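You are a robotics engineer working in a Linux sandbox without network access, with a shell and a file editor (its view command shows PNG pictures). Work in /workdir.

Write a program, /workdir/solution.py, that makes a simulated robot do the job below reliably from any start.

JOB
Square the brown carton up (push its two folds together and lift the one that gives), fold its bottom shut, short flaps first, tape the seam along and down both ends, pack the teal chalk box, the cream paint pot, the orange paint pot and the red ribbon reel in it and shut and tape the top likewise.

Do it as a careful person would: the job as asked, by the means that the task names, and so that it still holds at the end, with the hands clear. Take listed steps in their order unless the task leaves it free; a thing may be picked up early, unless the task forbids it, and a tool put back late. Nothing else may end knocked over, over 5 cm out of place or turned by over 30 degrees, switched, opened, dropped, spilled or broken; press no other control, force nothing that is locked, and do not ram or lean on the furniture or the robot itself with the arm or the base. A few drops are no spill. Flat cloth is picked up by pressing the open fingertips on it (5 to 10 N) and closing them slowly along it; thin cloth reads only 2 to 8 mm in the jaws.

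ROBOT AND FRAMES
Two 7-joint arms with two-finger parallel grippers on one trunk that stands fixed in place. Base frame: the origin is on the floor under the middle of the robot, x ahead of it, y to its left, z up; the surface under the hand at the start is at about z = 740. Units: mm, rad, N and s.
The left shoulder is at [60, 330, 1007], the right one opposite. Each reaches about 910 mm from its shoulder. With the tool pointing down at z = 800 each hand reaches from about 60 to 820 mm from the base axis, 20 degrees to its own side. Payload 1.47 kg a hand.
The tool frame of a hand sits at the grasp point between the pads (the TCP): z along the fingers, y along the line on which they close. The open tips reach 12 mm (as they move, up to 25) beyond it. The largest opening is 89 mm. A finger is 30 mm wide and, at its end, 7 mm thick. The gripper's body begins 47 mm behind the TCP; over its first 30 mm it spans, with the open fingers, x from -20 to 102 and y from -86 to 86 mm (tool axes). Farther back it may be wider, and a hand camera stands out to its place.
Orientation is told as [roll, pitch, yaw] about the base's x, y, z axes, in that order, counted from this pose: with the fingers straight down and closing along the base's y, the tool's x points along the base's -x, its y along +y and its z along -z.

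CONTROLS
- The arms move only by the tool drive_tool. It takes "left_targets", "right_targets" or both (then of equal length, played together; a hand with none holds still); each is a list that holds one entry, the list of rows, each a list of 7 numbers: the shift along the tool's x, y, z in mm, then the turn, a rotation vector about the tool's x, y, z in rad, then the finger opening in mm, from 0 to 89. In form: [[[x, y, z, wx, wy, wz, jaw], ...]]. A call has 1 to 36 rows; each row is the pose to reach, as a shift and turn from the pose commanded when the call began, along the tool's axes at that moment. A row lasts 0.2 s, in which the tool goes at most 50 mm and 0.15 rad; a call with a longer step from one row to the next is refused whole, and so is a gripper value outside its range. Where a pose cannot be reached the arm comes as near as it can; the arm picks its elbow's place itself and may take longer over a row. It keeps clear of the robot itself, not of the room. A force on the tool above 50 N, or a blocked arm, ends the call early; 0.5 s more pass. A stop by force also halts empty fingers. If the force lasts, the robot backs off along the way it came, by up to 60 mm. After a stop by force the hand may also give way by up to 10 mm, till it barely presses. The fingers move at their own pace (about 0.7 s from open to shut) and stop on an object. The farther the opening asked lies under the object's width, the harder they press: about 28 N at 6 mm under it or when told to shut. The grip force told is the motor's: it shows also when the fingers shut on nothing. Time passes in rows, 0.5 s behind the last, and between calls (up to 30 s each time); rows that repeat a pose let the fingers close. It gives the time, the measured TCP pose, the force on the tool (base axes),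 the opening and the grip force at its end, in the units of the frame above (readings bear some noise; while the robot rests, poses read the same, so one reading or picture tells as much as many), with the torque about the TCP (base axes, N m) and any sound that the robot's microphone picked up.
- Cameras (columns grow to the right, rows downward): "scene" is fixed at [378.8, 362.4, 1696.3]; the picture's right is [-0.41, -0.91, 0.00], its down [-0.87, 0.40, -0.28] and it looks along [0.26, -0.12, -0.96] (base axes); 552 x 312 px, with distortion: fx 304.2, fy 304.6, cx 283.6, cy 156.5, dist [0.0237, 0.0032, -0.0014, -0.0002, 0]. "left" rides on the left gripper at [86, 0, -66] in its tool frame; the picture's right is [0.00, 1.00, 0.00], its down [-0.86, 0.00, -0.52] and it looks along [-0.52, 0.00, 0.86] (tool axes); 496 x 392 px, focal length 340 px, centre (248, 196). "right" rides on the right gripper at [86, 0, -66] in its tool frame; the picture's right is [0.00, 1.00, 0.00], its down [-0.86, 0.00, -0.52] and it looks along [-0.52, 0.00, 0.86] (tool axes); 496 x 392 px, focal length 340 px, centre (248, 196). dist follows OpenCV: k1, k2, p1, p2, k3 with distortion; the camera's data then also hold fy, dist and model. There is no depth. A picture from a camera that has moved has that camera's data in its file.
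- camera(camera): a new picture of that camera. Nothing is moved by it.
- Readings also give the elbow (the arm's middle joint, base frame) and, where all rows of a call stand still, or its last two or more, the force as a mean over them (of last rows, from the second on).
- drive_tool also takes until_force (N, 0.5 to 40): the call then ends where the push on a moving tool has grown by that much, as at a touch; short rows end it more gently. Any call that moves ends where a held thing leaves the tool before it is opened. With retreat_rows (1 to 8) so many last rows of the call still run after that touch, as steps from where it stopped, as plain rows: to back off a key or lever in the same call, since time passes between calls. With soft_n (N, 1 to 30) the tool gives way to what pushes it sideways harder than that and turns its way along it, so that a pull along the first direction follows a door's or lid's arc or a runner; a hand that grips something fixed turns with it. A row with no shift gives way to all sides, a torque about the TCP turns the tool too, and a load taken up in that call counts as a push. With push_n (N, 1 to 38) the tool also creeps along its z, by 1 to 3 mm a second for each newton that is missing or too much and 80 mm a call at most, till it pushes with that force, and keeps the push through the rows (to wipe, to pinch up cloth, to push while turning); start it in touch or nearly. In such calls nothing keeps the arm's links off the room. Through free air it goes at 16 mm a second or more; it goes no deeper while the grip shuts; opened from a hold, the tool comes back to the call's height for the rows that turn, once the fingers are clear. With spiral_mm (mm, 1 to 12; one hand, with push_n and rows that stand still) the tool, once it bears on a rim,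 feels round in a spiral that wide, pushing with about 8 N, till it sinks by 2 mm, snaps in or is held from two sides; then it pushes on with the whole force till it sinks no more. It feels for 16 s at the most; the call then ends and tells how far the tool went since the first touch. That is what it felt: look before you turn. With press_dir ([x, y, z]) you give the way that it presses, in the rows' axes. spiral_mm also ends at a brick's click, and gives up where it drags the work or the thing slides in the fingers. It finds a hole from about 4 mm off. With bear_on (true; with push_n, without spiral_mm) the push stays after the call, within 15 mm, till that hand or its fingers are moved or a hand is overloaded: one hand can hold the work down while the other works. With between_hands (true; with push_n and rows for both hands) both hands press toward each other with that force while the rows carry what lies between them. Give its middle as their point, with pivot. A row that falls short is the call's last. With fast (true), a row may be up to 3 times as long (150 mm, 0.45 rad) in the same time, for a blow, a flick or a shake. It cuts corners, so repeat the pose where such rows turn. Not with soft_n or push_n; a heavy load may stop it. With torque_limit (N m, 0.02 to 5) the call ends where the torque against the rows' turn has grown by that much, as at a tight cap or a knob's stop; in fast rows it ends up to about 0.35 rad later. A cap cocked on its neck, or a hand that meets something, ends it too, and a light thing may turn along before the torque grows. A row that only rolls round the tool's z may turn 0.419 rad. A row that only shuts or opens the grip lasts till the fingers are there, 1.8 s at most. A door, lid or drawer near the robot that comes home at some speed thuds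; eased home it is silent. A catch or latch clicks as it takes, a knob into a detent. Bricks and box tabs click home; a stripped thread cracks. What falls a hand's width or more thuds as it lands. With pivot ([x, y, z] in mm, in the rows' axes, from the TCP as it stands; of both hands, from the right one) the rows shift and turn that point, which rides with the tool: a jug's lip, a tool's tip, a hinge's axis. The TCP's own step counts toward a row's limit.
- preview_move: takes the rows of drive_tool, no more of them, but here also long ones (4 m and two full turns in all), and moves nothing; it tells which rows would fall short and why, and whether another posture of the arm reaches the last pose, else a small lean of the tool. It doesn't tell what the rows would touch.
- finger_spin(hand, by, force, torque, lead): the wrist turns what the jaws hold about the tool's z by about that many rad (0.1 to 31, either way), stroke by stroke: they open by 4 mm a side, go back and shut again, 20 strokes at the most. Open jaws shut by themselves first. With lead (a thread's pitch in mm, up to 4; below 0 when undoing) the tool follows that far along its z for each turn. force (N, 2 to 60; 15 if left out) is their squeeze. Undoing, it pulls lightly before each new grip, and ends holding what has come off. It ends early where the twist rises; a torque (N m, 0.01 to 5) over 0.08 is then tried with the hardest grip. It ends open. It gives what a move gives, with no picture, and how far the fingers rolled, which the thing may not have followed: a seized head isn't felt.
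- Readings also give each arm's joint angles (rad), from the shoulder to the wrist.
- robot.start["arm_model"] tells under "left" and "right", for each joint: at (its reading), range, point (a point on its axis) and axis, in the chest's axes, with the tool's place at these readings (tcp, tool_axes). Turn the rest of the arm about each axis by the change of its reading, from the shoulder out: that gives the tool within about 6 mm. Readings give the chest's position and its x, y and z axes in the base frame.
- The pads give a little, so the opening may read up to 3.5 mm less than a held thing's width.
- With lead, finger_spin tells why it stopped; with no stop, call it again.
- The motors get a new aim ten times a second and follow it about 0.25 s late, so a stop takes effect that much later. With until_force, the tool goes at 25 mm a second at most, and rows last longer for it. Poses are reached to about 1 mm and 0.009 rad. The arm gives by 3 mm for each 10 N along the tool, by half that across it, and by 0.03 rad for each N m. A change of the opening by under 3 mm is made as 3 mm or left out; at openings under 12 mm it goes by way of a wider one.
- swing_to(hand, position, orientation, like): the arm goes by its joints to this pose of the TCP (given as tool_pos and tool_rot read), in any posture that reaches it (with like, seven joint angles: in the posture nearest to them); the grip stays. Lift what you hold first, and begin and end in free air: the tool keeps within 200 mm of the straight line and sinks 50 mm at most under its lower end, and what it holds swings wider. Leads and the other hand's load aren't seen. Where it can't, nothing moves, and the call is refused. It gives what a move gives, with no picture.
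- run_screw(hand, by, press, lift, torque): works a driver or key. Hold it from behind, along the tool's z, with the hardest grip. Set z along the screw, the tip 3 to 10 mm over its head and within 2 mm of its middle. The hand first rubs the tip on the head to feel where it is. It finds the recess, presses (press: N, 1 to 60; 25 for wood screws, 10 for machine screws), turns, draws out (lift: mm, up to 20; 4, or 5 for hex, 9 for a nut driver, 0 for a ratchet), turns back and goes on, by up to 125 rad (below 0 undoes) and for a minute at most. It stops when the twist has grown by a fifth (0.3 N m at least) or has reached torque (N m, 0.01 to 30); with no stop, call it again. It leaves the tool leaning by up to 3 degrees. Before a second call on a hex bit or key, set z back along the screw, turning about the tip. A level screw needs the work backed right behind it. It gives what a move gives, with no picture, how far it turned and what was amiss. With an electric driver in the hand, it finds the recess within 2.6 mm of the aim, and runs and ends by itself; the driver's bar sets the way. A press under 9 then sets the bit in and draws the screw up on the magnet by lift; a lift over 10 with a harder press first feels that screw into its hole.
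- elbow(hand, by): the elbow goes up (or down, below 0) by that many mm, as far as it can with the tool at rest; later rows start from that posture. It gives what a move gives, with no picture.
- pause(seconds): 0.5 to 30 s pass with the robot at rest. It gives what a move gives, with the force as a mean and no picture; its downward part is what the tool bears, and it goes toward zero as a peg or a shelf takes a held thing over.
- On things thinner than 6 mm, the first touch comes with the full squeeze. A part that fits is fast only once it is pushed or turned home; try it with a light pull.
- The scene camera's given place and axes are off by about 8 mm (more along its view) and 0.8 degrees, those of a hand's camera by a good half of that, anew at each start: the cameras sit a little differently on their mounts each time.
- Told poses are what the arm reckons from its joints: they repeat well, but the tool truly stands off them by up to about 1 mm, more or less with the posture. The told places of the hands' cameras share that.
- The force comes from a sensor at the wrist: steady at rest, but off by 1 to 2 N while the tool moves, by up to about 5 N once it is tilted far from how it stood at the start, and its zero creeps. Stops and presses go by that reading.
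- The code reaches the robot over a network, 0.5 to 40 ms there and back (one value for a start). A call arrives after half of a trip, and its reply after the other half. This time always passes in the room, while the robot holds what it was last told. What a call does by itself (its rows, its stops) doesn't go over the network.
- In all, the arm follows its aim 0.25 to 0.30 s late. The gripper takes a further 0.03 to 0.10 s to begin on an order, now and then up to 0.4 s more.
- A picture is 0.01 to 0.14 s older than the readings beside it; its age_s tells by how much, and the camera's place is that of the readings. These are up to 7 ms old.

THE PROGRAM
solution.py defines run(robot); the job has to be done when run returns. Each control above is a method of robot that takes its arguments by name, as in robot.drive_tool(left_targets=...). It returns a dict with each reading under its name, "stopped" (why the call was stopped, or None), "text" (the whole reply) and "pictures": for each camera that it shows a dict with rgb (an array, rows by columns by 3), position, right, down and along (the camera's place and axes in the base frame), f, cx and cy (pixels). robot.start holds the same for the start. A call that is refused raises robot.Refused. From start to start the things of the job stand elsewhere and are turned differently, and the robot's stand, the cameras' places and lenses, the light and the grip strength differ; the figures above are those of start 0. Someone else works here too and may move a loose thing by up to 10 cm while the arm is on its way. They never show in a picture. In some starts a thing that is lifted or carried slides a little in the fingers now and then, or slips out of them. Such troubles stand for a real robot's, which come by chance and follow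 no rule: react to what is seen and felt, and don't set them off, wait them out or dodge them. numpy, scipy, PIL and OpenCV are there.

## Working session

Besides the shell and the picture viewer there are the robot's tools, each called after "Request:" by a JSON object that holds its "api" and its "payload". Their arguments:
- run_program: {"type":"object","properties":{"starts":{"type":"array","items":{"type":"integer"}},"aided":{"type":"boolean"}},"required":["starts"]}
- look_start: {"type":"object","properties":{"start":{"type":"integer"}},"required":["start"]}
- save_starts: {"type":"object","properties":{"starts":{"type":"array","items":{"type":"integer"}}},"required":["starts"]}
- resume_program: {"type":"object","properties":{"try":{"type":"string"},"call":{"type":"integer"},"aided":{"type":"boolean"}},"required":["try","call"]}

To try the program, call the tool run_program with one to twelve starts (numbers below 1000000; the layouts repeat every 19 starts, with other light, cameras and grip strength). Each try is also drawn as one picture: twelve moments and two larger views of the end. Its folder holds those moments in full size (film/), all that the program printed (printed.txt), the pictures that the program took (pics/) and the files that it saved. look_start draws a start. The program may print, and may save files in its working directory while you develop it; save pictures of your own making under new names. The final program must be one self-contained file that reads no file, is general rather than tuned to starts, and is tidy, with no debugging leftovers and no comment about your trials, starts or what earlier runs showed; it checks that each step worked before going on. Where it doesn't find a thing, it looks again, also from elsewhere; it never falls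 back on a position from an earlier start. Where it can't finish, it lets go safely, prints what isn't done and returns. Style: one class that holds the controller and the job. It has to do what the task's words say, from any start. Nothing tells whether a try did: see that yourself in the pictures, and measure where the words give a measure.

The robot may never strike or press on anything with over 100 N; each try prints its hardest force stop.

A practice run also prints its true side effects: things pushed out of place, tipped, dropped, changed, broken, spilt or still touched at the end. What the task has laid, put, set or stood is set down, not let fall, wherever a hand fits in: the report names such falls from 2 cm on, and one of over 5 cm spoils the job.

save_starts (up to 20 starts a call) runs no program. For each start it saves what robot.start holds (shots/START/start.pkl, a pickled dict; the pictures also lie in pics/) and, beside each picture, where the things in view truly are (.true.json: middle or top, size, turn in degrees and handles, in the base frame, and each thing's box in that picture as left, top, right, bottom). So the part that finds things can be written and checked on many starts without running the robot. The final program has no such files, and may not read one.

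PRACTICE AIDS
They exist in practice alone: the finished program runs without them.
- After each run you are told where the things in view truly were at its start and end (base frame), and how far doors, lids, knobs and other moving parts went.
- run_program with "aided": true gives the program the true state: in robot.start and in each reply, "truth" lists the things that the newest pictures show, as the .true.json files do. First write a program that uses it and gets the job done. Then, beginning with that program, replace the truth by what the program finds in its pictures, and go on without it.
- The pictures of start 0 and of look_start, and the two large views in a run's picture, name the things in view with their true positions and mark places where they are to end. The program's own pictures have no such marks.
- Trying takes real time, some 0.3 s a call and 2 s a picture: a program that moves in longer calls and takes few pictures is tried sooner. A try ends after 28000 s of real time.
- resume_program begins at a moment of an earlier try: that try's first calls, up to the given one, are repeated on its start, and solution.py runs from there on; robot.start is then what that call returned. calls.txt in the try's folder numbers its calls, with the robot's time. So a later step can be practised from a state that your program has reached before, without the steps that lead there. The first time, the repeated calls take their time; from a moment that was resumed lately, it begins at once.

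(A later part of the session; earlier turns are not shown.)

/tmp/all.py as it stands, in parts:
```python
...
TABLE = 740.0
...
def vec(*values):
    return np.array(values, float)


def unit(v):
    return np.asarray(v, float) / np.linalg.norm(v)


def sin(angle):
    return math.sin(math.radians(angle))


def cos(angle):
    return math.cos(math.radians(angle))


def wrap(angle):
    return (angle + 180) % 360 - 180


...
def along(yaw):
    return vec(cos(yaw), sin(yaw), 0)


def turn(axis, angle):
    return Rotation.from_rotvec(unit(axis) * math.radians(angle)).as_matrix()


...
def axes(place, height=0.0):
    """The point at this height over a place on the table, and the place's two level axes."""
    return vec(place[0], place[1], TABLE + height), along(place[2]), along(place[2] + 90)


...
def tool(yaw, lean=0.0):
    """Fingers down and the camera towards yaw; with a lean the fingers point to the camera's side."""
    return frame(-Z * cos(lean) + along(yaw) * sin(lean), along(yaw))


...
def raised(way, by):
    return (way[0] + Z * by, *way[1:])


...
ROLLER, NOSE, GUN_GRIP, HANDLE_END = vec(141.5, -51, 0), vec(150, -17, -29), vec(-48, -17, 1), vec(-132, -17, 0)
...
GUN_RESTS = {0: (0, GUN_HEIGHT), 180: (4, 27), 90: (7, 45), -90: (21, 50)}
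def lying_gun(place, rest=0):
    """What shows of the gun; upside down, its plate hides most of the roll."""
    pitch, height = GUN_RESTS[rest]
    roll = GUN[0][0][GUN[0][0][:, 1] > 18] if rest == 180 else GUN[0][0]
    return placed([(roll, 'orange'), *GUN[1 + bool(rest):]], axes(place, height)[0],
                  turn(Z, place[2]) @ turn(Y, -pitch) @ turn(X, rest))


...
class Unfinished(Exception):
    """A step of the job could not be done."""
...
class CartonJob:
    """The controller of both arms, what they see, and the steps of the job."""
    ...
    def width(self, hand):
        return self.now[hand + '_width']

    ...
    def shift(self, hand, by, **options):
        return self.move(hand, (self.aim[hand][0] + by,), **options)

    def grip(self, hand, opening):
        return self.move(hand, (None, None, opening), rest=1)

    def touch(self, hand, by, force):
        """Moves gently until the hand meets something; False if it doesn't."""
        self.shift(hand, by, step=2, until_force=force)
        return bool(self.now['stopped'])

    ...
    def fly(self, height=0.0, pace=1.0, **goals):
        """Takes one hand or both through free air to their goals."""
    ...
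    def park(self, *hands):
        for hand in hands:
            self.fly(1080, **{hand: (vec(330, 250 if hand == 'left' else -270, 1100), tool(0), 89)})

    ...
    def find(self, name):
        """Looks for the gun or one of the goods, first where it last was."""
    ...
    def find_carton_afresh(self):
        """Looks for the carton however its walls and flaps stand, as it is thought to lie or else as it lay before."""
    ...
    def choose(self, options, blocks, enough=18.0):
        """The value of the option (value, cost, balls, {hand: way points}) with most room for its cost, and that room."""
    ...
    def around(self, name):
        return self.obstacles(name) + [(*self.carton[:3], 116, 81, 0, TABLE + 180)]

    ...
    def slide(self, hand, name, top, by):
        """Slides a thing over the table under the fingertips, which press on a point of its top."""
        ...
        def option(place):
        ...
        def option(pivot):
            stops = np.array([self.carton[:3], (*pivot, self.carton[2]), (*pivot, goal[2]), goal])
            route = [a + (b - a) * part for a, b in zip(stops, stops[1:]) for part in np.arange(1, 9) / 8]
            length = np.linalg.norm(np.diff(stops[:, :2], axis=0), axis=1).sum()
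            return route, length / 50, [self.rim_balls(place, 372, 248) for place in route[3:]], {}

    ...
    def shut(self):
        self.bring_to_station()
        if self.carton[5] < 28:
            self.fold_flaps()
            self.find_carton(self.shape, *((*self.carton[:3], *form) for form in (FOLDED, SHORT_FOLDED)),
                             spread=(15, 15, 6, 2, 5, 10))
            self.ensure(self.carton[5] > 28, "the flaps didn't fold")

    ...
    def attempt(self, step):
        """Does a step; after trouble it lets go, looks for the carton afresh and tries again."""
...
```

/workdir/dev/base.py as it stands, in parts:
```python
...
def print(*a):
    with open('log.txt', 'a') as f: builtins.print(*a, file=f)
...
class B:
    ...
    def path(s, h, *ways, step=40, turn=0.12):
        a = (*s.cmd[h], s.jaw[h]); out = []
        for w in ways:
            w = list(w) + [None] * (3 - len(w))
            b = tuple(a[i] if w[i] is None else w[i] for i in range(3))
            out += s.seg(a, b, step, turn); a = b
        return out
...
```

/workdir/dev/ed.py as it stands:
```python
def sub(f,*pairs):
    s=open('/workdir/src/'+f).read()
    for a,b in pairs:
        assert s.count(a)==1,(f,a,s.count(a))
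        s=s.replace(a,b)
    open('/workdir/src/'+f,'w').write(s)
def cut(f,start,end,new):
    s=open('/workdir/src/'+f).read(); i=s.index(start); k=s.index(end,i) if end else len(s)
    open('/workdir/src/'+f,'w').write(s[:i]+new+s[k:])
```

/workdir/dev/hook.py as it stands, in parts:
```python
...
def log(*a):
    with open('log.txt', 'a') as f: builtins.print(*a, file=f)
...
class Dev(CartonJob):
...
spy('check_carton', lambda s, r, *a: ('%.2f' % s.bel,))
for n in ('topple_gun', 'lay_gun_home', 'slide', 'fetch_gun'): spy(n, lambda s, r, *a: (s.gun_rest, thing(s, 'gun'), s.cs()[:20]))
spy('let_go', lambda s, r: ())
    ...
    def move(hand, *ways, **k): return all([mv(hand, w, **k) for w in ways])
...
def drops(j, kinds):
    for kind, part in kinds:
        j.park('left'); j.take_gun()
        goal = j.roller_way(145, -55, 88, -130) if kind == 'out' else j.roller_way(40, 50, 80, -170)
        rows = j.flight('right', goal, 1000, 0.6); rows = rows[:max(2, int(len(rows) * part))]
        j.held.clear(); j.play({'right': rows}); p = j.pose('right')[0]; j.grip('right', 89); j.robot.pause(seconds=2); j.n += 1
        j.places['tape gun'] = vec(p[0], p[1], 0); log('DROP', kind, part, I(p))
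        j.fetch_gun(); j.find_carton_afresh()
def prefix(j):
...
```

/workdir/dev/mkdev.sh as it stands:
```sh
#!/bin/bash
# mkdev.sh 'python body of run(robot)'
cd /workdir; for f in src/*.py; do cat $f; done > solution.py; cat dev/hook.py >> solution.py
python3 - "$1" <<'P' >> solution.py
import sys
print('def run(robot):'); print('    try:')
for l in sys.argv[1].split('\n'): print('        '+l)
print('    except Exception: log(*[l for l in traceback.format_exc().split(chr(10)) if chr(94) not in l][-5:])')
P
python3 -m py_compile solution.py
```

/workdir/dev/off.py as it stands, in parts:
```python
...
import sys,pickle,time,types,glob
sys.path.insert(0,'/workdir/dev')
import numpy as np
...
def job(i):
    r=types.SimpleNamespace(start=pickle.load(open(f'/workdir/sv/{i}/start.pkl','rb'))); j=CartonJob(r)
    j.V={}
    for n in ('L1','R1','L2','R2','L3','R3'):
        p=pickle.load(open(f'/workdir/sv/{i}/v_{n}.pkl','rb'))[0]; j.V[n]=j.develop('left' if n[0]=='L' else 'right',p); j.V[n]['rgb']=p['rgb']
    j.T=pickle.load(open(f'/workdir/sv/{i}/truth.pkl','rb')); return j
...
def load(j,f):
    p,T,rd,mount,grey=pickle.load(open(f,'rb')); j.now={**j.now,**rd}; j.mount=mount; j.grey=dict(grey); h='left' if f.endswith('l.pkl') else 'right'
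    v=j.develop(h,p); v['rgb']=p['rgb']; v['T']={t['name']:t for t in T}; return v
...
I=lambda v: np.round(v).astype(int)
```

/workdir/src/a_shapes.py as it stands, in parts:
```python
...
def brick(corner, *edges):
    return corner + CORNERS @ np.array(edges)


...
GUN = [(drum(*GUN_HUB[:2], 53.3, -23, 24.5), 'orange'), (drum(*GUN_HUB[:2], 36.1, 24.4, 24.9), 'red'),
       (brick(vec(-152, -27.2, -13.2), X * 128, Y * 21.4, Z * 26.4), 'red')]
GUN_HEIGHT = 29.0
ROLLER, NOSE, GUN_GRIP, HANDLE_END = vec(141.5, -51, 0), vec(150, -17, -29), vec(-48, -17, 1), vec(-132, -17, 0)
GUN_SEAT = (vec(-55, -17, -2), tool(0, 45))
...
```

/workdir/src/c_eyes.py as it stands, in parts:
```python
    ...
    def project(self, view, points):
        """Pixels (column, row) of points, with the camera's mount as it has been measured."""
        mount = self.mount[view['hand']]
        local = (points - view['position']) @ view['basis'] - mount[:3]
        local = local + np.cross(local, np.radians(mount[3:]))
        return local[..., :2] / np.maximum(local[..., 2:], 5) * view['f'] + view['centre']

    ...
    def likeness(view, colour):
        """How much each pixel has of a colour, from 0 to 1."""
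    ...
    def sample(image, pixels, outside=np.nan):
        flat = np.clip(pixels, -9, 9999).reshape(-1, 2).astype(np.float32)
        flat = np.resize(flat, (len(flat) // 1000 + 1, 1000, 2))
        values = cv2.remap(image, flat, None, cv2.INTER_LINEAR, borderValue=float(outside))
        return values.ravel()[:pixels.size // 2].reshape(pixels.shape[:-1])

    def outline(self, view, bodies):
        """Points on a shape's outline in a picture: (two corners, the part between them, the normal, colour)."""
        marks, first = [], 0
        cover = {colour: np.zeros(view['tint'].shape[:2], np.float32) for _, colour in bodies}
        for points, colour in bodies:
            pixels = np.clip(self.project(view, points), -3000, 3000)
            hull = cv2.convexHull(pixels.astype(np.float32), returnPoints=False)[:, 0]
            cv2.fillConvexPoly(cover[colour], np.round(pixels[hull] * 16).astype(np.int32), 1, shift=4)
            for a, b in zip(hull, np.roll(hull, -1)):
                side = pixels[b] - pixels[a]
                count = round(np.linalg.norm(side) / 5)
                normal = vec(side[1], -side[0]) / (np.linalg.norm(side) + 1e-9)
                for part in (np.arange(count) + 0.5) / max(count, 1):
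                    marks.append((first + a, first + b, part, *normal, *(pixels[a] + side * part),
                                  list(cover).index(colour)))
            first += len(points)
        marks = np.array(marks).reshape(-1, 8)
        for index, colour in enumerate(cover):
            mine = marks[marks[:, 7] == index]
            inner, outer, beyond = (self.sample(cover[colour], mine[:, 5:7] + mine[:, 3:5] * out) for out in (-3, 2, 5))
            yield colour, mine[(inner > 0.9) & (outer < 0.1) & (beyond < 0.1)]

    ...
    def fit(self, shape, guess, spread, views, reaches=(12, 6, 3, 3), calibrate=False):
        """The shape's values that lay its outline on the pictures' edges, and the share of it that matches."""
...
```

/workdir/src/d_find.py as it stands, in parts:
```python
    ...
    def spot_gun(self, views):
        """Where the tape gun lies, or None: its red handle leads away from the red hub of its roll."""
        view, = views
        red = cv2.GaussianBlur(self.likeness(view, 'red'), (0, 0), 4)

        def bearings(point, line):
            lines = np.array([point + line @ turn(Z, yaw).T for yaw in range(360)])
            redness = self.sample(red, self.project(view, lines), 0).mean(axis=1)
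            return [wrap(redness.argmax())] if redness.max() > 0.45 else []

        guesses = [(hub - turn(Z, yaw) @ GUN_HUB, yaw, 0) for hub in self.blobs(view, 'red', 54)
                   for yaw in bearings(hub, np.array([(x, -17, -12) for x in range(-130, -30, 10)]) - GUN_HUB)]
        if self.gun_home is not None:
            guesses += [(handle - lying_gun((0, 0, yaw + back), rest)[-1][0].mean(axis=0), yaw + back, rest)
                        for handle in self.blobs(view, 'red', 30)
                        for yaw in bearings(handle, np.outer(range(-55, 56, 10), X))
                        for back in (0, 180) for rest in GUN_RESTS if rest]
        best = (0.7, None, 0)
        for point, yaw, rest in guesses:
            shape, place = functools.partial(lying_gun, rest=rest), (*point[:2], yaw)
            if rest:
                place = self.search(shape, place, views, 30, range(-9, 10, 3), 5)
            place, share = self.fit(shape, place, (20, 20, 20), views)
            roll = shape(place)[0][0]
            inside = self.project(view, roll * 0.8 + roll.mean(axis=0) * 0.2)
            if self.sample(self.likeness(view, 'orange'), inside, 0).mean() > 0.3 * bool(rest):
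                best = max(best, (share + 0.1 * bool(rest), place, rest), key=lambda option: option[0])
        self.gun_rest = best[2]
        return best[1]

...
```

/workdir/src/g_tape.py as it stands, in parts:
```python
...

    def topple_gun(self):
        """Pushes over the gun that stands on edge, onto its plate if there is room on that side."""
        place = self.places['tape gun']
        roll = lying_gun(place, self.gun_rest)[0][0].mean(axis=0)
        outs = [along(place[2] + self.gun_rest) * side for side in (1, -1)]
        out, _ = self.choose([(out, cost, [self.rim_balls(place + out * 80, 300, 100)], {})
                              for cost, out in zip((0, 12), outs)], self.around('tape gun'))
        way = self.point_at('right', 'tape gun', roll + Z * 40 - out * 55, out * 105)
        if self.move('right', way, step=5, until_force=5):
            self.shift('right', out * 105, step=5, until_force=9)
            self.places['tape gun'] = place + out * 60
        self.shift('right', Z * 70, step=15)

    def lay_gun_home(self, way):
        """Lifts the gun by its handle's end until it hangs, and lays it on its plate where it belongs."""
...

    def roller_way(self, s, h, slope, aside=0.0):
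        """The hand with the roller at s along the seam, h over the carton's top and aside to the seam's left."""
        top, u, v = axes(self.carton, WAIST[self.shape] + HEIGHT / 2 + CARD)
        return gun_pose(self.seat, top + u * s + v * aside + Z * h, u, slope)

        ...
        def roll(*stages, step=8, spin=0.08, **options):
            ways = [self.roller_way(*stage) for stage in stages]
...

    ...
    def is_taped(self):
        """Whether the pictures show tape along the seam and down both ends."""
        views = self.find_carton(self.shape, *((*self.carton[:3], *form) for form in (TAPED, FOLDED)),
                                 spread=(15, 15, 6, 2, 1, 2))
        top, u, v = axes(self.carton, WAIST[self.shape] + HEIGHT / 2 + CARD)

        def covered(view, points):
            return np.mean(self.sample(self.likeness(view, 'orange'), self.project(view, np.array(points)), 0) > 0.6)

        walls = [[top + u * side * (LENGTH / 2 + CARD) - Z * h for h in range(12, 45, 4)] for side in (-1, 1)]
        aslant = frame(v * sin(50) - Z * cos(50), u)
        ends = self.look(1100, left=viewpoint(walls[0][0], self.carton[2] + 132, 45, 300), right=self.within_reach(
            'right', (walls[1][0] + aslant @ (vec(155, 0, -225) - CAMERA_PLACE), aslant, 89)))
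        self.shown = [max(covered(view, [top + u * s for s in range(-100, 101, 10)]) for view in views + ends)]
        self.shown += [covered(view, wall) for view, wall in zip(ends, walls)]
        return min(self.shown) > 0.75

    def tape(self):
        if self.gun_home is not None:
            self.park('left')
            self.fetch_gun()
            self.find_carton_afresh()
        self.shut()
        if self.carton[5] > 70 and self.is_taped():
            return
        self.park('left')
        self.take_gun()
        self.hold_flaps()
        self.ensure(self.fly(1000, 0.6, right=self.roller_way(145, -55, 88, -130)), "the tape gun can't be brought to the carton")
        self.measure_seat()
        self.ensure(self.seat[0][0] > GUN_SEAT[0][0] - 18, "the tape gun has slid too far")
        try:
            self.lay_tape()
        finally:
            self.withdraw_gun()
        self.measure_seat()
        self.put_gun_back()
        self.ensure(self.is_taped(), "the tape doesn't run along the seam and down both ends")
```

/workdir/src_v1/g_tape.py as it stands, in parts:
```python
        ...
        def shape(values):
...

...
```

```bash
cd /workdir; cp -r src keep/src_v071; cat > /tmp/e.py <<'E'
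import sys; sys.path.insert(0,'/workdir/dev')
from ed import *
sub('a_shapes.py',("(brick(vec(-152, -27.2, -13.2), X * 128, Y * 21.4, Z * 26.4), 'red')","(brick(vec(-152, -27.2, -16), X * 128, Y * 21.4, Z * 31), 'red')"),
 ("vec(-132, -17, 0)","vec(-120, -17, 0)"))
sub('d_find.py',("""            roll = shape(place)[0][0]
            inside = self.project(view, roll * 0.8 + roll.mean(axis=0) * 0.2)
            if self.sample(self.likeness(view, 'orange'), inside, 0).mean() > 0.3 * bool(rest):
                best = max(best, (share + 0.1 * bool(rest), place, rest), key=lambda option: option[0])
""","""            if rest:
                share += 0.4 * min(self.covered(view, colour, body * 0.7 + body.mean(axis=0) * 0.3)
                                   for body, colour in shape(place)) - 0.1 * (rest == 90)
            best = max(best, (share, place, rest), key=lambda option: option[0])
"""))
sub('c_eyes.py',("""    def outline(self, view, bodies):""","""    def covered(self, view, colour, points):
        \"\"\"The share of the points at which a picture has a colour.\"\"\"
        return np.mean(self.sample(self.likeness(view, colour), self.project(view, np.array(points)), 0) > 0.6)

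    def outline(self, view, bodies):"""))
sub('g_tape.py',("""        def covered(view, points):
            return np.mean(self.sample(self.likeness(view, 'orange'), self.project(view, np.array(points)), 0) > 0.6)

""",""),
("max(covered(view, [top + u * s for s in range(-100, 101, 10)]) for view in views + ends)","max(self.covered(view, 'orange', top + np.outer(range(-100, 101, 10), u)) for view in views + ends)"),
("[covered(view, wall) for","[self.covered(view, 'orange', wall) for"))
E
python3 /tmp/e.py; cat > dev/t23.py <<'E'
from off import *
import os
for r in sorted(glob.glob('/workdir/runs/070*'))+['/workdir/runs/067_start7']:
  L=open(r+'/log.txt').read().split('\n')
  d=[int(l.split()[0][1:]) for l in L if l.startswith('#') and ' take_gun' in l]
  j=job(int(r.split('start')[1])%19); j.gun_home=1
  for f in sorted(glob.glob(r+'/v_*r.pkl')):
    if not d or int(f[-8:-5])<d[0]: continue
    v=load(j,f); T=v['T'].get('red tape gun')
    if not T or v['basis'][2,2]>-0.95: continue
    px=j.project(v,vec(*T['centre']))
    sh=[]
    def spy(shape,*a,**k):
        r=CartonJob.fit(j,shape,*a,**k); sh.append(round(float(r[1]),2)); return r
    j.fit=spy; p=j.spot_gun([v])
    print(r[-7:],f[-8:-5],I(px),'true',I(T['centre']),T['yaw'],T['tilt'],'->',None if p is None else I(np.r_[p[:2]-T['centre'][:2],wrap(p[2]-T['yaw'])]),j.gun_rest,max(sh or [0]))
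E
cd dev; python3 t23.py
```

```text
start12 145 [130  75] true [681 -82 767] -94.0 176 -> [  47  214 -178] 180 0.73
start12 151 [ 50 201] true [681 -82 767] -94.0 176 -> None 0 0.27
start12 153 [182  83] true [681 -82 767] -94.0 176 -> [ 2 -1  0] 180 0.54
start12 157 [184 202] true [681 -82 767] -94.0 176 -> [ 3 -1  1] 180 0.6
start12 159 [249 171] true [681 -82 767] -94.0 176 -> [ 3 -1  1] 180 0.56
start12 165 [ 51 202] true [681 -82 767] -94.0 176 -> None 0 0.28
start12 167 [182  83] true [681 -82 767] -94.0 176 -> [ 2 -1  0] 180 0.53
start12 171 [183 202] true [681 -82 767] -94.0 176 -> [ 3 -2  1] 180 0.62
start12 182 [243 166] true [ 637 -163  767] -94.0 176 -> [ 3 -2  1] 180 0.56
start12 184 [121 125] true [ 637 -163  767] -94.0 176 -> [  47  214 -179] 180 0.94
start12 188 [125 240] true [ 637 -163  767] -94.0 176 -> None 0 0.55
start12 190 [256 123] true [ 637 -163  767] -94.0 176 -> [ 3 -1  1] 180 0.73
start12 192 [249 171] true [ 637 -163  767] -94.0 176 -> [ 3 -2  1] 180 0.54
start12 194 [121 125] true [ 637 -163  767] -94.0 176 -> [  47  214 -179] 180 0.94
start12 198 [125 241] true [ 637 -163  767] -94.0 176 -> None 0 0.5
start12 200 [256 124] true [ 637 -163  767] -94.0 176 -> [ 3 -1  1] 180 0.73
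start12 211 [257 155] true [ 518 -325  769] 18.0 0 -> [2 0 0] 0 0.91
start12 213 [250 171] true [ 518 -325  769] 18.0 0 -> [2 0 0] 0 0.88
start12 221 [226 142] true [ 518 -325  769] 18.0 0 -> [ 2 -1 -1] 0 0.81
start12 233 [244 155] true [620 -42 804] -178.0 90 -> [1 1 2] -90 0.55
start12 240 [ -5 265] true [620 -42 804] -178.0 90 -> None 0 0.55
start12 242 [137 136] true [620 -42 804] -178.0 90 -> None 0 0.5
start12 244 [133 -31] true [620 -42 804] -178.0 90 -> None 0 0
start12 246 [140 264] true [620 -42 804] -178.0 90 -> None 0 0.34
start12 248 [286 136] true [620 -42 804] -178.0 90 -> [ 3 -4  0] -90 0.54
start12 250 [287 -33] true [620 -42 804] -178.0 90 -> None 0 0
start12 252 [285 264] true [620 -42 804] -178.0 90 -> [-4 -4  0] -90 0.42
start14 154 [154 285] true [429 -98 769] -55.0 0 -> [2 0 0] 0 0.79
start14 156 [245 172] true [429 -98 769] -55.0 0 -> [3 0 0] 0 0.89
start14 166 [245 171] true [ 474 -187  769] -55.0 0 -> [2 0 0] 0 0.89
start14 168 [245 172] true [ 474 -187  769] -55.0 0 -> [2 0 0] 0 0.89
start14 187 [115 255] true [450 -21 789] -154.0 90 -> None 0 0.57
start14 189 [111  99] true [450 -21 789] -154.0 90 -> [ 1  0 -1] -90 0.73
start14 191 [118 375] true [450 -21 789] -154.0 90 -> None 0 0.36
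start14 193 [258 255] true [450 -21 789] -154.0 90 -> [1 0 0] -90 0.68
start14 195 [242 172] true [450 -21 789] -154.0 90 -> [2 0 0] -90 0.61
start14 203 [115 255] true [450 -21 789] -154.0 90 -> None 0 0.6
start14 205 [111 100] true [450 -21 789] -154.0 90 -> [ 2  0 -1] -90 0.73
start14 207 [118 374] true [450 -21 789] -154.0 90 -> None 0 0.3
start14 209 [259 255] true [450 -21 789] -154.0 90 -> [1 0 0] -90 0.62
start14 211 [260 100] true [450 -21 789] -154.0 90 -> [2 0 0] -90 0.71
start14 213 [257 375] true [450 -21 789] -154.0 90 -> [ 3 -1  1] -90 0.7
start17 178 [178  85] true [ 743 -123  767] -66.0 176 -> [ 1 -1  0] 180 0.54
start17 180 [ 82 119] true [ 743 -123  767] -66.0 176 -> None 0 0
start17 184 [ 88 238] true [ 743 -123  767] -66.0 176 -> None 0 0.27
start17 186 [221 119] true [ 743 -123  767] -66.0 176 -> [ 1 -1  0] 180 0.67
start17 188 [252 173] true [ 743 -123  767] -66.0 176 -> [ 1 -1  0] 180 0.56
start17 190 [ 82 119] true [ 743 -123  767] -66.0 176 -> None 0 0
start17 194 [ 87 238] true [ 743 -123  767] -66.0 176 -> None 0 0.2
start17 196 [221 120] true [ 743 -123  767] -66.0 176 -> [ 1 -1  0] 180 0.7
start17 207 [248 172] true [ 713 -215  767] -66.0 176 -> [ 1 -1  0] 180 0.56
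start17 209 [166 146] true [ 713 -215  767] -66.0 176 -> [1 0 0] 180 0.66
start17 211 [252 173] true [ 713 -215  767] -66.0 176 -> [ 1 -1  0] 180 0.57
start17 213 [167 146] true [ 713 -215  767] -66.0 176 -> [1 0 0] 180 0.66
start17 224 [249 159] true [ 635 -271  769] 17.0 0 -> [ 1 -1  0] 0 0.95
start17 226 [251 173] true [ 635 -271  769] 17.0 0 -> [ 1 -1  0] 0 0.96
start17 236 [226 146] true [ 635 -271  769] 17.0 0 -> [ 1 -2  0] 0 0.89
start17 248 [228 144] true [675 -94 789] -162.0 90 -> [ 0 -1  0] -90 0.6
start17 250 [ 46 182] true [675 -94 789] -162.0 90 -> [-6 21 -8] 90 0.54
start17 252 [39 22] true [675 -94 789] -162.0 90 -> None 0 0.34
start17 254 [ 52 305] true [675 -94 789] -162.0 90 -> [ -4  25 -11] 90 0.7
start17 256 [253 170] true [675 -94 789] -162.0 90 -> [0 0 0] -90 0.55
start17 258 [ 46 182] true [675 -94 789] -162.0 90 -> [-6 21 -8] 90 0.56
start17 260 [39 21] true [675 -94 789] -162.0 90 -> None 0 0.39
start17 262 [ 53 304] true [675 -94 789] -162.0 90 -> [ -5  25 -11] 90 0.73
start17 267 [248 171] true [675 -94 789] -162.0 90 -> [0 0 0] -90 0.57
start17 269 [ 40 184] true [675 -94 789] -162.0 90 -> [ 1 -2  0] -90 0.89
start17 271 [246 172] true [675 -94 789] -162.0 90 -> [0 0 0] -90 0.59
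start17 273 [ 40 183] true [675 -94 789] -162.0 90 -> [ 1 -2  0] -90 0.88
start17 278 [247 172] true [675 -94 789] -162.0 90 -> [1 0 0] -90 0.56
start17 280 [ 41 184] true [675 -94 789] -162.0 90 -> [-5 21 -8] 90 0.55
start17 282 [33 21] true [675 -94 789] -162.0 90 -> None 0 0.41
start17 284 [ 48 306] true [675 -94 789] -162.0 90 -> [ 1 -5  2] -90 0.89
start17 286 [187 182] true [675 -94 789] -162.0 90 -> [-2 -1  0] -90 0.67
start17 288 [184  21] true [675 -94 789] -162.0 90 -> None 0 0
start17 290 [190 306] true [675 -94 789] -162.0 90 -> [-1  8 -3] 90 0.68
start17 292 [333 182] true [675 -94 789] -162.0 90 -> [0 0 0] -90 0.71
start17 296 [326 293] true [675 -94 789] -162.0 90 -> [ 1 -1  0] -90 0.66
start18 174 [129 209] true [520  23 769] -143.0 0 -> [-1  1  0] 0 0.74
start18 176 [250 172] true [520  23 769] -143.0 0 -> [-1  2  0] 0 0.74
_start8 160 [126 199] true [618 -87 769] -102.0 0 -> [ 0 -1 -3] 0 0.72
_start8 162 [243 167] true [618 -87 769] -102.0 0 -> [-2  0  0] 0 0.79
_start8 172 [243 164] true [ 640 -183  769] -102.0 0 -> [-2  0  0] 0 0.87
_start8 174 [244 165] true [ 640 -183  769] -102.0 0 -> [-2 -1  0] 0 0.86
_start8 185 [241 164] true [ 662 -277  769] -102.0 0 -> [-2 -1  1] 0 0.86
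_start8 187 [243 164] true [ 662 -277  769] -102.0 0 -> [-2 -1  1] 0 0.85
_start8 207 [113 160] true [690 -11 769] -143.0 0 -> [-3 -1  0] 0 0.74
_start8 210 [244 165] true [690 -11 769] -143.0 0 -> [-2  0  0] 0 0.8
_start8 221 [244 166] true [ 667 -109  769] -143.0 0 -> [-2  0  0] 0 0.81
_start8 223 [245 165] true [ 667 -109  769] -143.0 0 -> [-2  0  0] 0 0.83
_start8 236 [154  68] true [ 804 -191  768] -37.0 174 -> [0 0 0] 180 0.5
_start8 238 [139  52] true [ 804 -191  767] -38.0 176 -> [-2 -1  0] 180 0.59
_start8 242 [141 176] true [ 803 -191  767] -38.0 176 -> None 0 0.6
_start8 244 [281  54] true [ 803 -191  767] -38.0 176 -> [0 2 0] 180 0.64
_start8 246 [246 167] true [ 804 -190  767] -38.0 176 -> [1 1 1] 180 0.67
_start8 257 [244 157] true [ 712 -287  769] 2.0 0 -> [-1 -2  0] 0 0.95
_start8 259 [244 167] true [ 712 -287  769] 2.0 0 -> [ 0 -1  0] 0 0.95
_start8 265 [213 138] true [ 712 -287  769] 2.0 0 -> [ 0 -2  0] 0 0.93
_start8 277 [282 134] true [ 685 -120  789] 164.0 90 -> [-2  0  0] -90 0.94
_start8 279 [242 165] true [ 685 -120  789] 164.0 90 -> [-2  0  0] -90 0.62
_start8 285 [331 161] true [ 669 -274  767] -154.0 176 -> None 0 0.56
_start8 287 [218 179] true [ 670 -276  767] -154.0 174 -> [-1 -2  0] 180 0.66
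_start8 289 [242 165] true [ 671 -276  767] -154.0 175 -> [-2  0  0] 180 0.7
_start8 299 [245 157] true [ 596 -332  767] -154.0 176 -> [-2 -1  0] 180 0.83
_start8 301 [243 165] true [ 596 -332  767] -154.0 176 -> [-2 -1  0] 180 0.71
_start8 311 [244 158] true [ 722 -287  769] 2.0 0 -> [-1 -1  0] 0 0.95
_start8 313 [244 166] true [ 722 -287  769] 2.0 0 -> [-1 -1  0] 0 0.95
_start8 319 [214 136] true [ 722 -287  769] 2.0 0 -> [-1 -3  0] 0 0.93
_start8 331 [184  85] true [ 674 -150  767] -86.0 176 -> None 0 0.54
_start8 333 [102 175] true [ 674 -150  767] -86.0 176 -> None 0 0.62
_start8 335 [97 23] true [ 674 -150  767] -86.0 176 -> None 0 0.6
_start8 337 [106 291] true [ 674 -150  767] -86.0 176 -> None 0 0.37
_start8 339 [240 175] true [ 674 -150  767] -86.0 176 -> [-1 -1  1] 180 0.58
_start8 341 [240  23] true [ 674 -150  767] -86.0 176 -> None 0 0.45
_start8 343 [240 292] true [ 674 -150  767] -86.0 176 -> [ 0 -1  0] 180 0.55
_start8 345 [378 175] true [ 674 -150  767] -86.0 176 -> None 0 0.43
_start8 349 [369 280] true [ 674 -150  767] -86.0 176 -> None 0 0.32
_start7 213 [231 161] true [ 713 -236  769] 5.0 0 -> [ 3 -1  0] 0 0.87
_start7 289 [234 160] true [ 715 -240  769] 5.0 0 -> [ 3 -1  0] 0 0.87
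_start7 362 [229 159] true [ 718 -240  769] 5.0 0 -> [ 3 -1  0] 0 0.89
_start7 442 [230 159] true [ 721 -241  769] 5.0 0 -> [3 0 0] 0 0.89
```

```bash
cd /workdir; cat > /tmp/e.py <<'E'
import sys; sys.path.insert(0,'/workdir/dev')
from ed import *
cut('g_tape.py','    def topple_gun(self):','    def roller_way(','''    def lay_gun_home(self):
        """Lifts the gun, held by its handle's end, until it hangs, and lays it on its plate where it belongs."""
        middle, u, v = axes(self.gun_home)
        end, on_edge = middle + turn(Z, self.gun_home[2]) @ HANDLE_END, self.width('right') > 26
        rotation = tool(self.gun_home[2], 25)
        self.held['right'] = ('tape gun', self.width('right'))
        self.fly(TABLE + 310, 0.4, right=(end + u * 80 + Z * 310, tool(self.gun_home[2], -20), 0))
        self.move('right', (end + u * 200 + Z * 305, rotation), step=10, spin=0.05)
        self.touch('right', -Z * 50, 2)
        length = self.aim['right'][0][2] - TABLE
        arc = [(end + u * (200 - length * sin(a)) + Z * (length * cos(a) + a / 8),) for a in (10, 20, 30, 40)]
        self.move('right', *arc, (end + Z * 90,), (end + Z * (55 if on_edge else 31),), step=10)
        if on_edge:
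            self.move('right', (end + v * 20 + Z * 50, turn(u, 50) @ rotation), spin=0.06)
        self.places['tape gun'] = self.gun_home

    def fetch_gun(self):
        """Brings the gun back to its place after a fall."""
        for _ in range(7):
            self.find('tape gun')
            place = self.find('tape gun')
            away = self.gun_home - place
            if not self.gun_rest and np.linalg.norm(away[:2]) < 35 and abs(wrap(away[2])) < 18:
                return
            end = lying_gun(place, self.gun_rest, [([HANDLE_END], 'red')])[0][0][0] * (1, 1, 0) + Z * (TABLE + 31)
            yaw = place[2] + 180 * (self.gun_rest > 0)
            ways = {(abs(lean) + abs(askew) * 4) / 10 + lean / 1000 + askew / 10000: (end, tool(yaw + askew, lean), 50)
                    for lean in range(-48, 49, 12) for askew in (0, -9, 9)}
            way, room = self.choose([(way, cost, [], {'right': [way, raised(way, 60)]}) for cost, way in ways.items()],
                                    self.around('tape gun'))
            if room < 3:
                top = axes(place, 2 * GUN_RESTS[self.gun_rest][1])[0] + along(place[2]) * 30
                self.slide('right', 'tape gun', top, unit((self.gun_home - end) * (1, 1, 0)) * 100)
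                continue
            self.fly(1000, right=raised(way, 60))
            try:
                if self.move('right', way, step=4, until_force=6):
                    self.grip('right', 0)
                    if 17 < self.width('right') < 38:
                        self.lay_gun_home()
            finally:
                self.held.pop('right', None)
                self.grip('right', 56)
                self.shift('right', self.aim['right'][1][:, 2] * -50 + Z * 30, step=10)
        raise Unfinished("the tape gun couldn't be brought back")

''')
E
python3 /tmp/e.py; grep -n "gun_home\|lying_gun\|GUN_RESTS" src/*.py | cut -c1-170
```

```text
src/a_shapes.py:101:GUN_RESTS = {0: (0, GUN_HEIGHT), 180: (4, 27), 90: (7, 45), -90: (21, 50)}
src/a_shapes.py:104:def lying_gun(place, rest=0):
src/a_shapes.py:106:    pitch, height = GUN_RESTS[rest]
src/b_motion.py:26:        self.carton = self.shape = self.earlier = self.doubted = self.seat = self.taken = self.gun_home = None
src/d_find.py:108:        if self.gun_home is not None:
src/d_find.py:109:            guesses += [(handle - lying_gun((0, 0, yaw + back), rest)[-1][0].mean(axis=0), yaw + back, rest)
src/d_find.py:112:                        for back in (0, 180) for rest in GUN_RESTS if rest]
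src/d_find.py:115:            shape, place = functools.partial(lying_gun, rest=rest), (*point[:2], yaw)
src/g_tape.py:50:                        self.held['right'], self.seat, self.gun_home = ('tape gun', self.width('right')), GUN_SEAT, place
src/g_tape.py:68:        self.gun_home = None
src/g_tape.py:70:    def lay_gun_home(self):
src/g_tape.py:72:        middle, u, v = axes(self.gun_home)
src/g_tape.py:73:        end, on_edge = middle + turn(Z, self.gun_home[2]) @ HANDLE_END, self.width('right') > 26
src/g_tape.py:74:        rotation = tool(self.gun_home[2], 25)
src/g_tape.py:76:        self.fly(TABLE + 310, 0.4, right=(end + u * 80 + Z * 310, tool(self.gun_home[2], -20), 0))
src/g_tape.py:84:        self.places['tape gun'] = self.gun_home
src/g_tape.py:91:            away = self.gun_home - place
src/g_tape.py:94:            end = lying_gun(place, self.gun_rest, [([HANDLE_END], 'red')])[0][0][0] * (1, 1, 0) + Z * (TABLE + 31)
src/g_tape.py:101:                top = axes(place, 2 * GUN_RESTS[self.gun_rest][1])[0] + along(place[2]) * 30
src/g_tape.py:102:                self.slide('right', 'tape gun', top, unit((self.gun_home - end) * (1, 1, 0)) * 100)
src/g_tape.py:109:                        self.lay_gun_home()
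src/g_tape.py:194:        if self.gun_home is not None:
```

```bash
cd /workdir; cat > /tmp/e.py <<'E'
import sys; sys.path.insert(0,'/workdir/dev')
from ed import *
cut('g_tape.py','    def lay_gun_home(self):','    def roller_way(','''    def lay_gun_home(self, side):
        """Lifts the gun, held by its handle's end, until it hangs, and lays it on its plate where it belongs.

        If it stands on edge, its plate is on the hand's left (side 1) or right (-1).
        """
        middle, u, v = axes(self.gun_home)
        end, on_edge = middle + turn(Z, self.gun_home[2]) @ HANDLE_END, self.width('right') > 26
        rotation = tool(self.gun_home[2], 25)
        self.held['right'] = ('tape gun', self.width('right'))
        self.fly(TABLE + 310, 0.4, right=(end + u * 80 + Z * 310, tool(self.gun_home[2], -20), 0))
        self.move('right', (end + u * 200 + Z * 305, rotation), step=10, spin=0.05)
        self.touch('right', -Z * 50, 2)
        length = self.aim['right'][0][2] - TABLE
        arc = [(end + u * (200 - length * sin(a)) + Z * (length * cos(a) + a / 8),) for a in (10, 20, 30, 40)]
        self.move('right', *arc, (end + Z * 90,), (end + Z * (55 if on_edge else 31),), step=10)
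        if on_edge:
            self.move('right', (end - v * side * 20 + Z * 50, turn(u, -50 * side) @ rotation), spin=0.06)
        self.places['tape gun'] = self.gun_home

    def fetch_gun(self):
        """Brings the gun back to its place after a fall."""
        for _ in range(7):
            self.find('tape gun')
            place, rest = self.find('tape gun'), self.gun_rest
            away = self.gun_home - place
            if not rest and np.linalg.norm(away[:2]) < 35 and abs(wrap(away[2])) < 18:
                return
            end = axes(place, 31)[0] + turn(Z, place[2]) @ turn(X, rest) @ HANDLE_END * (1, 1, 0)
            options = []
            for yaw, askew, lean in itertools.product({0, 180} if rest % 180 else {rest}, (0, -9, 9), range(-48, 49, 12)):
                way = (end, tool(place[2] + yaw + askew, lean), 50)
                options.append(((way, sin(rest - yaw)), abs(lean) / 10 + abs(askew) / 3, [], {'right': [way, raised(way, 60)]}))
            (way, side), room = self.choose(options, self.around('tape gun'))
            if room < 3:
                top = axes(place, 2 * GUN_RESTS[rest][1])[0] + along(place[2]) * 30
                self.slide('right', 'tape gun', top, unit((self.gun_home - end) * (1, 1, 0)) * 100)
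                continue
            self.fly(1000, right=raised(way, 60))
            try:
                if self.move('right', way, step=4, until_force=6):
                    self.grip('right', 0)
                    if 17 < self.width('right') < 38:
                        self.lay_gun_home(side)
            finally:
                self.held.pop('right', None)
                self.grip('right', 56)
                self.shift('right', self.aim['right'][1][:, 2] * -50 + Z * 30, step=10)
        raise Unfinished("the tape gun couldn't be brought back")

''')
sub('g_tape.py',("""            self.fetch_gun()
            self.find_carton_afresh()""","""            self.fetch_gun()
            self.gun_home = None
            self.find_carton_afresh()"""))
E
python3 /tmp/e.py; python3 - <<'E'
s=open('/workdir/dev/hook.py').read()
s=s.replace("('topple_gun', 'lay_gun_home'","('lay_gun_home'")
s=s.replace("        j.fetch_gun(); j.find_carton_afresh()","        j.attempt(lambda: (j.find_carton_afresh(), j.park('left'), j.fetch_gun(), j.find_carton_afresh())); j.gun_home = None; j.shut()")
open('/workdir/dev/hook.py','w').write(s)
E
dev/mkdev.sh "j=Dev(robot); j.work()"
```

```text
(no output)
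```

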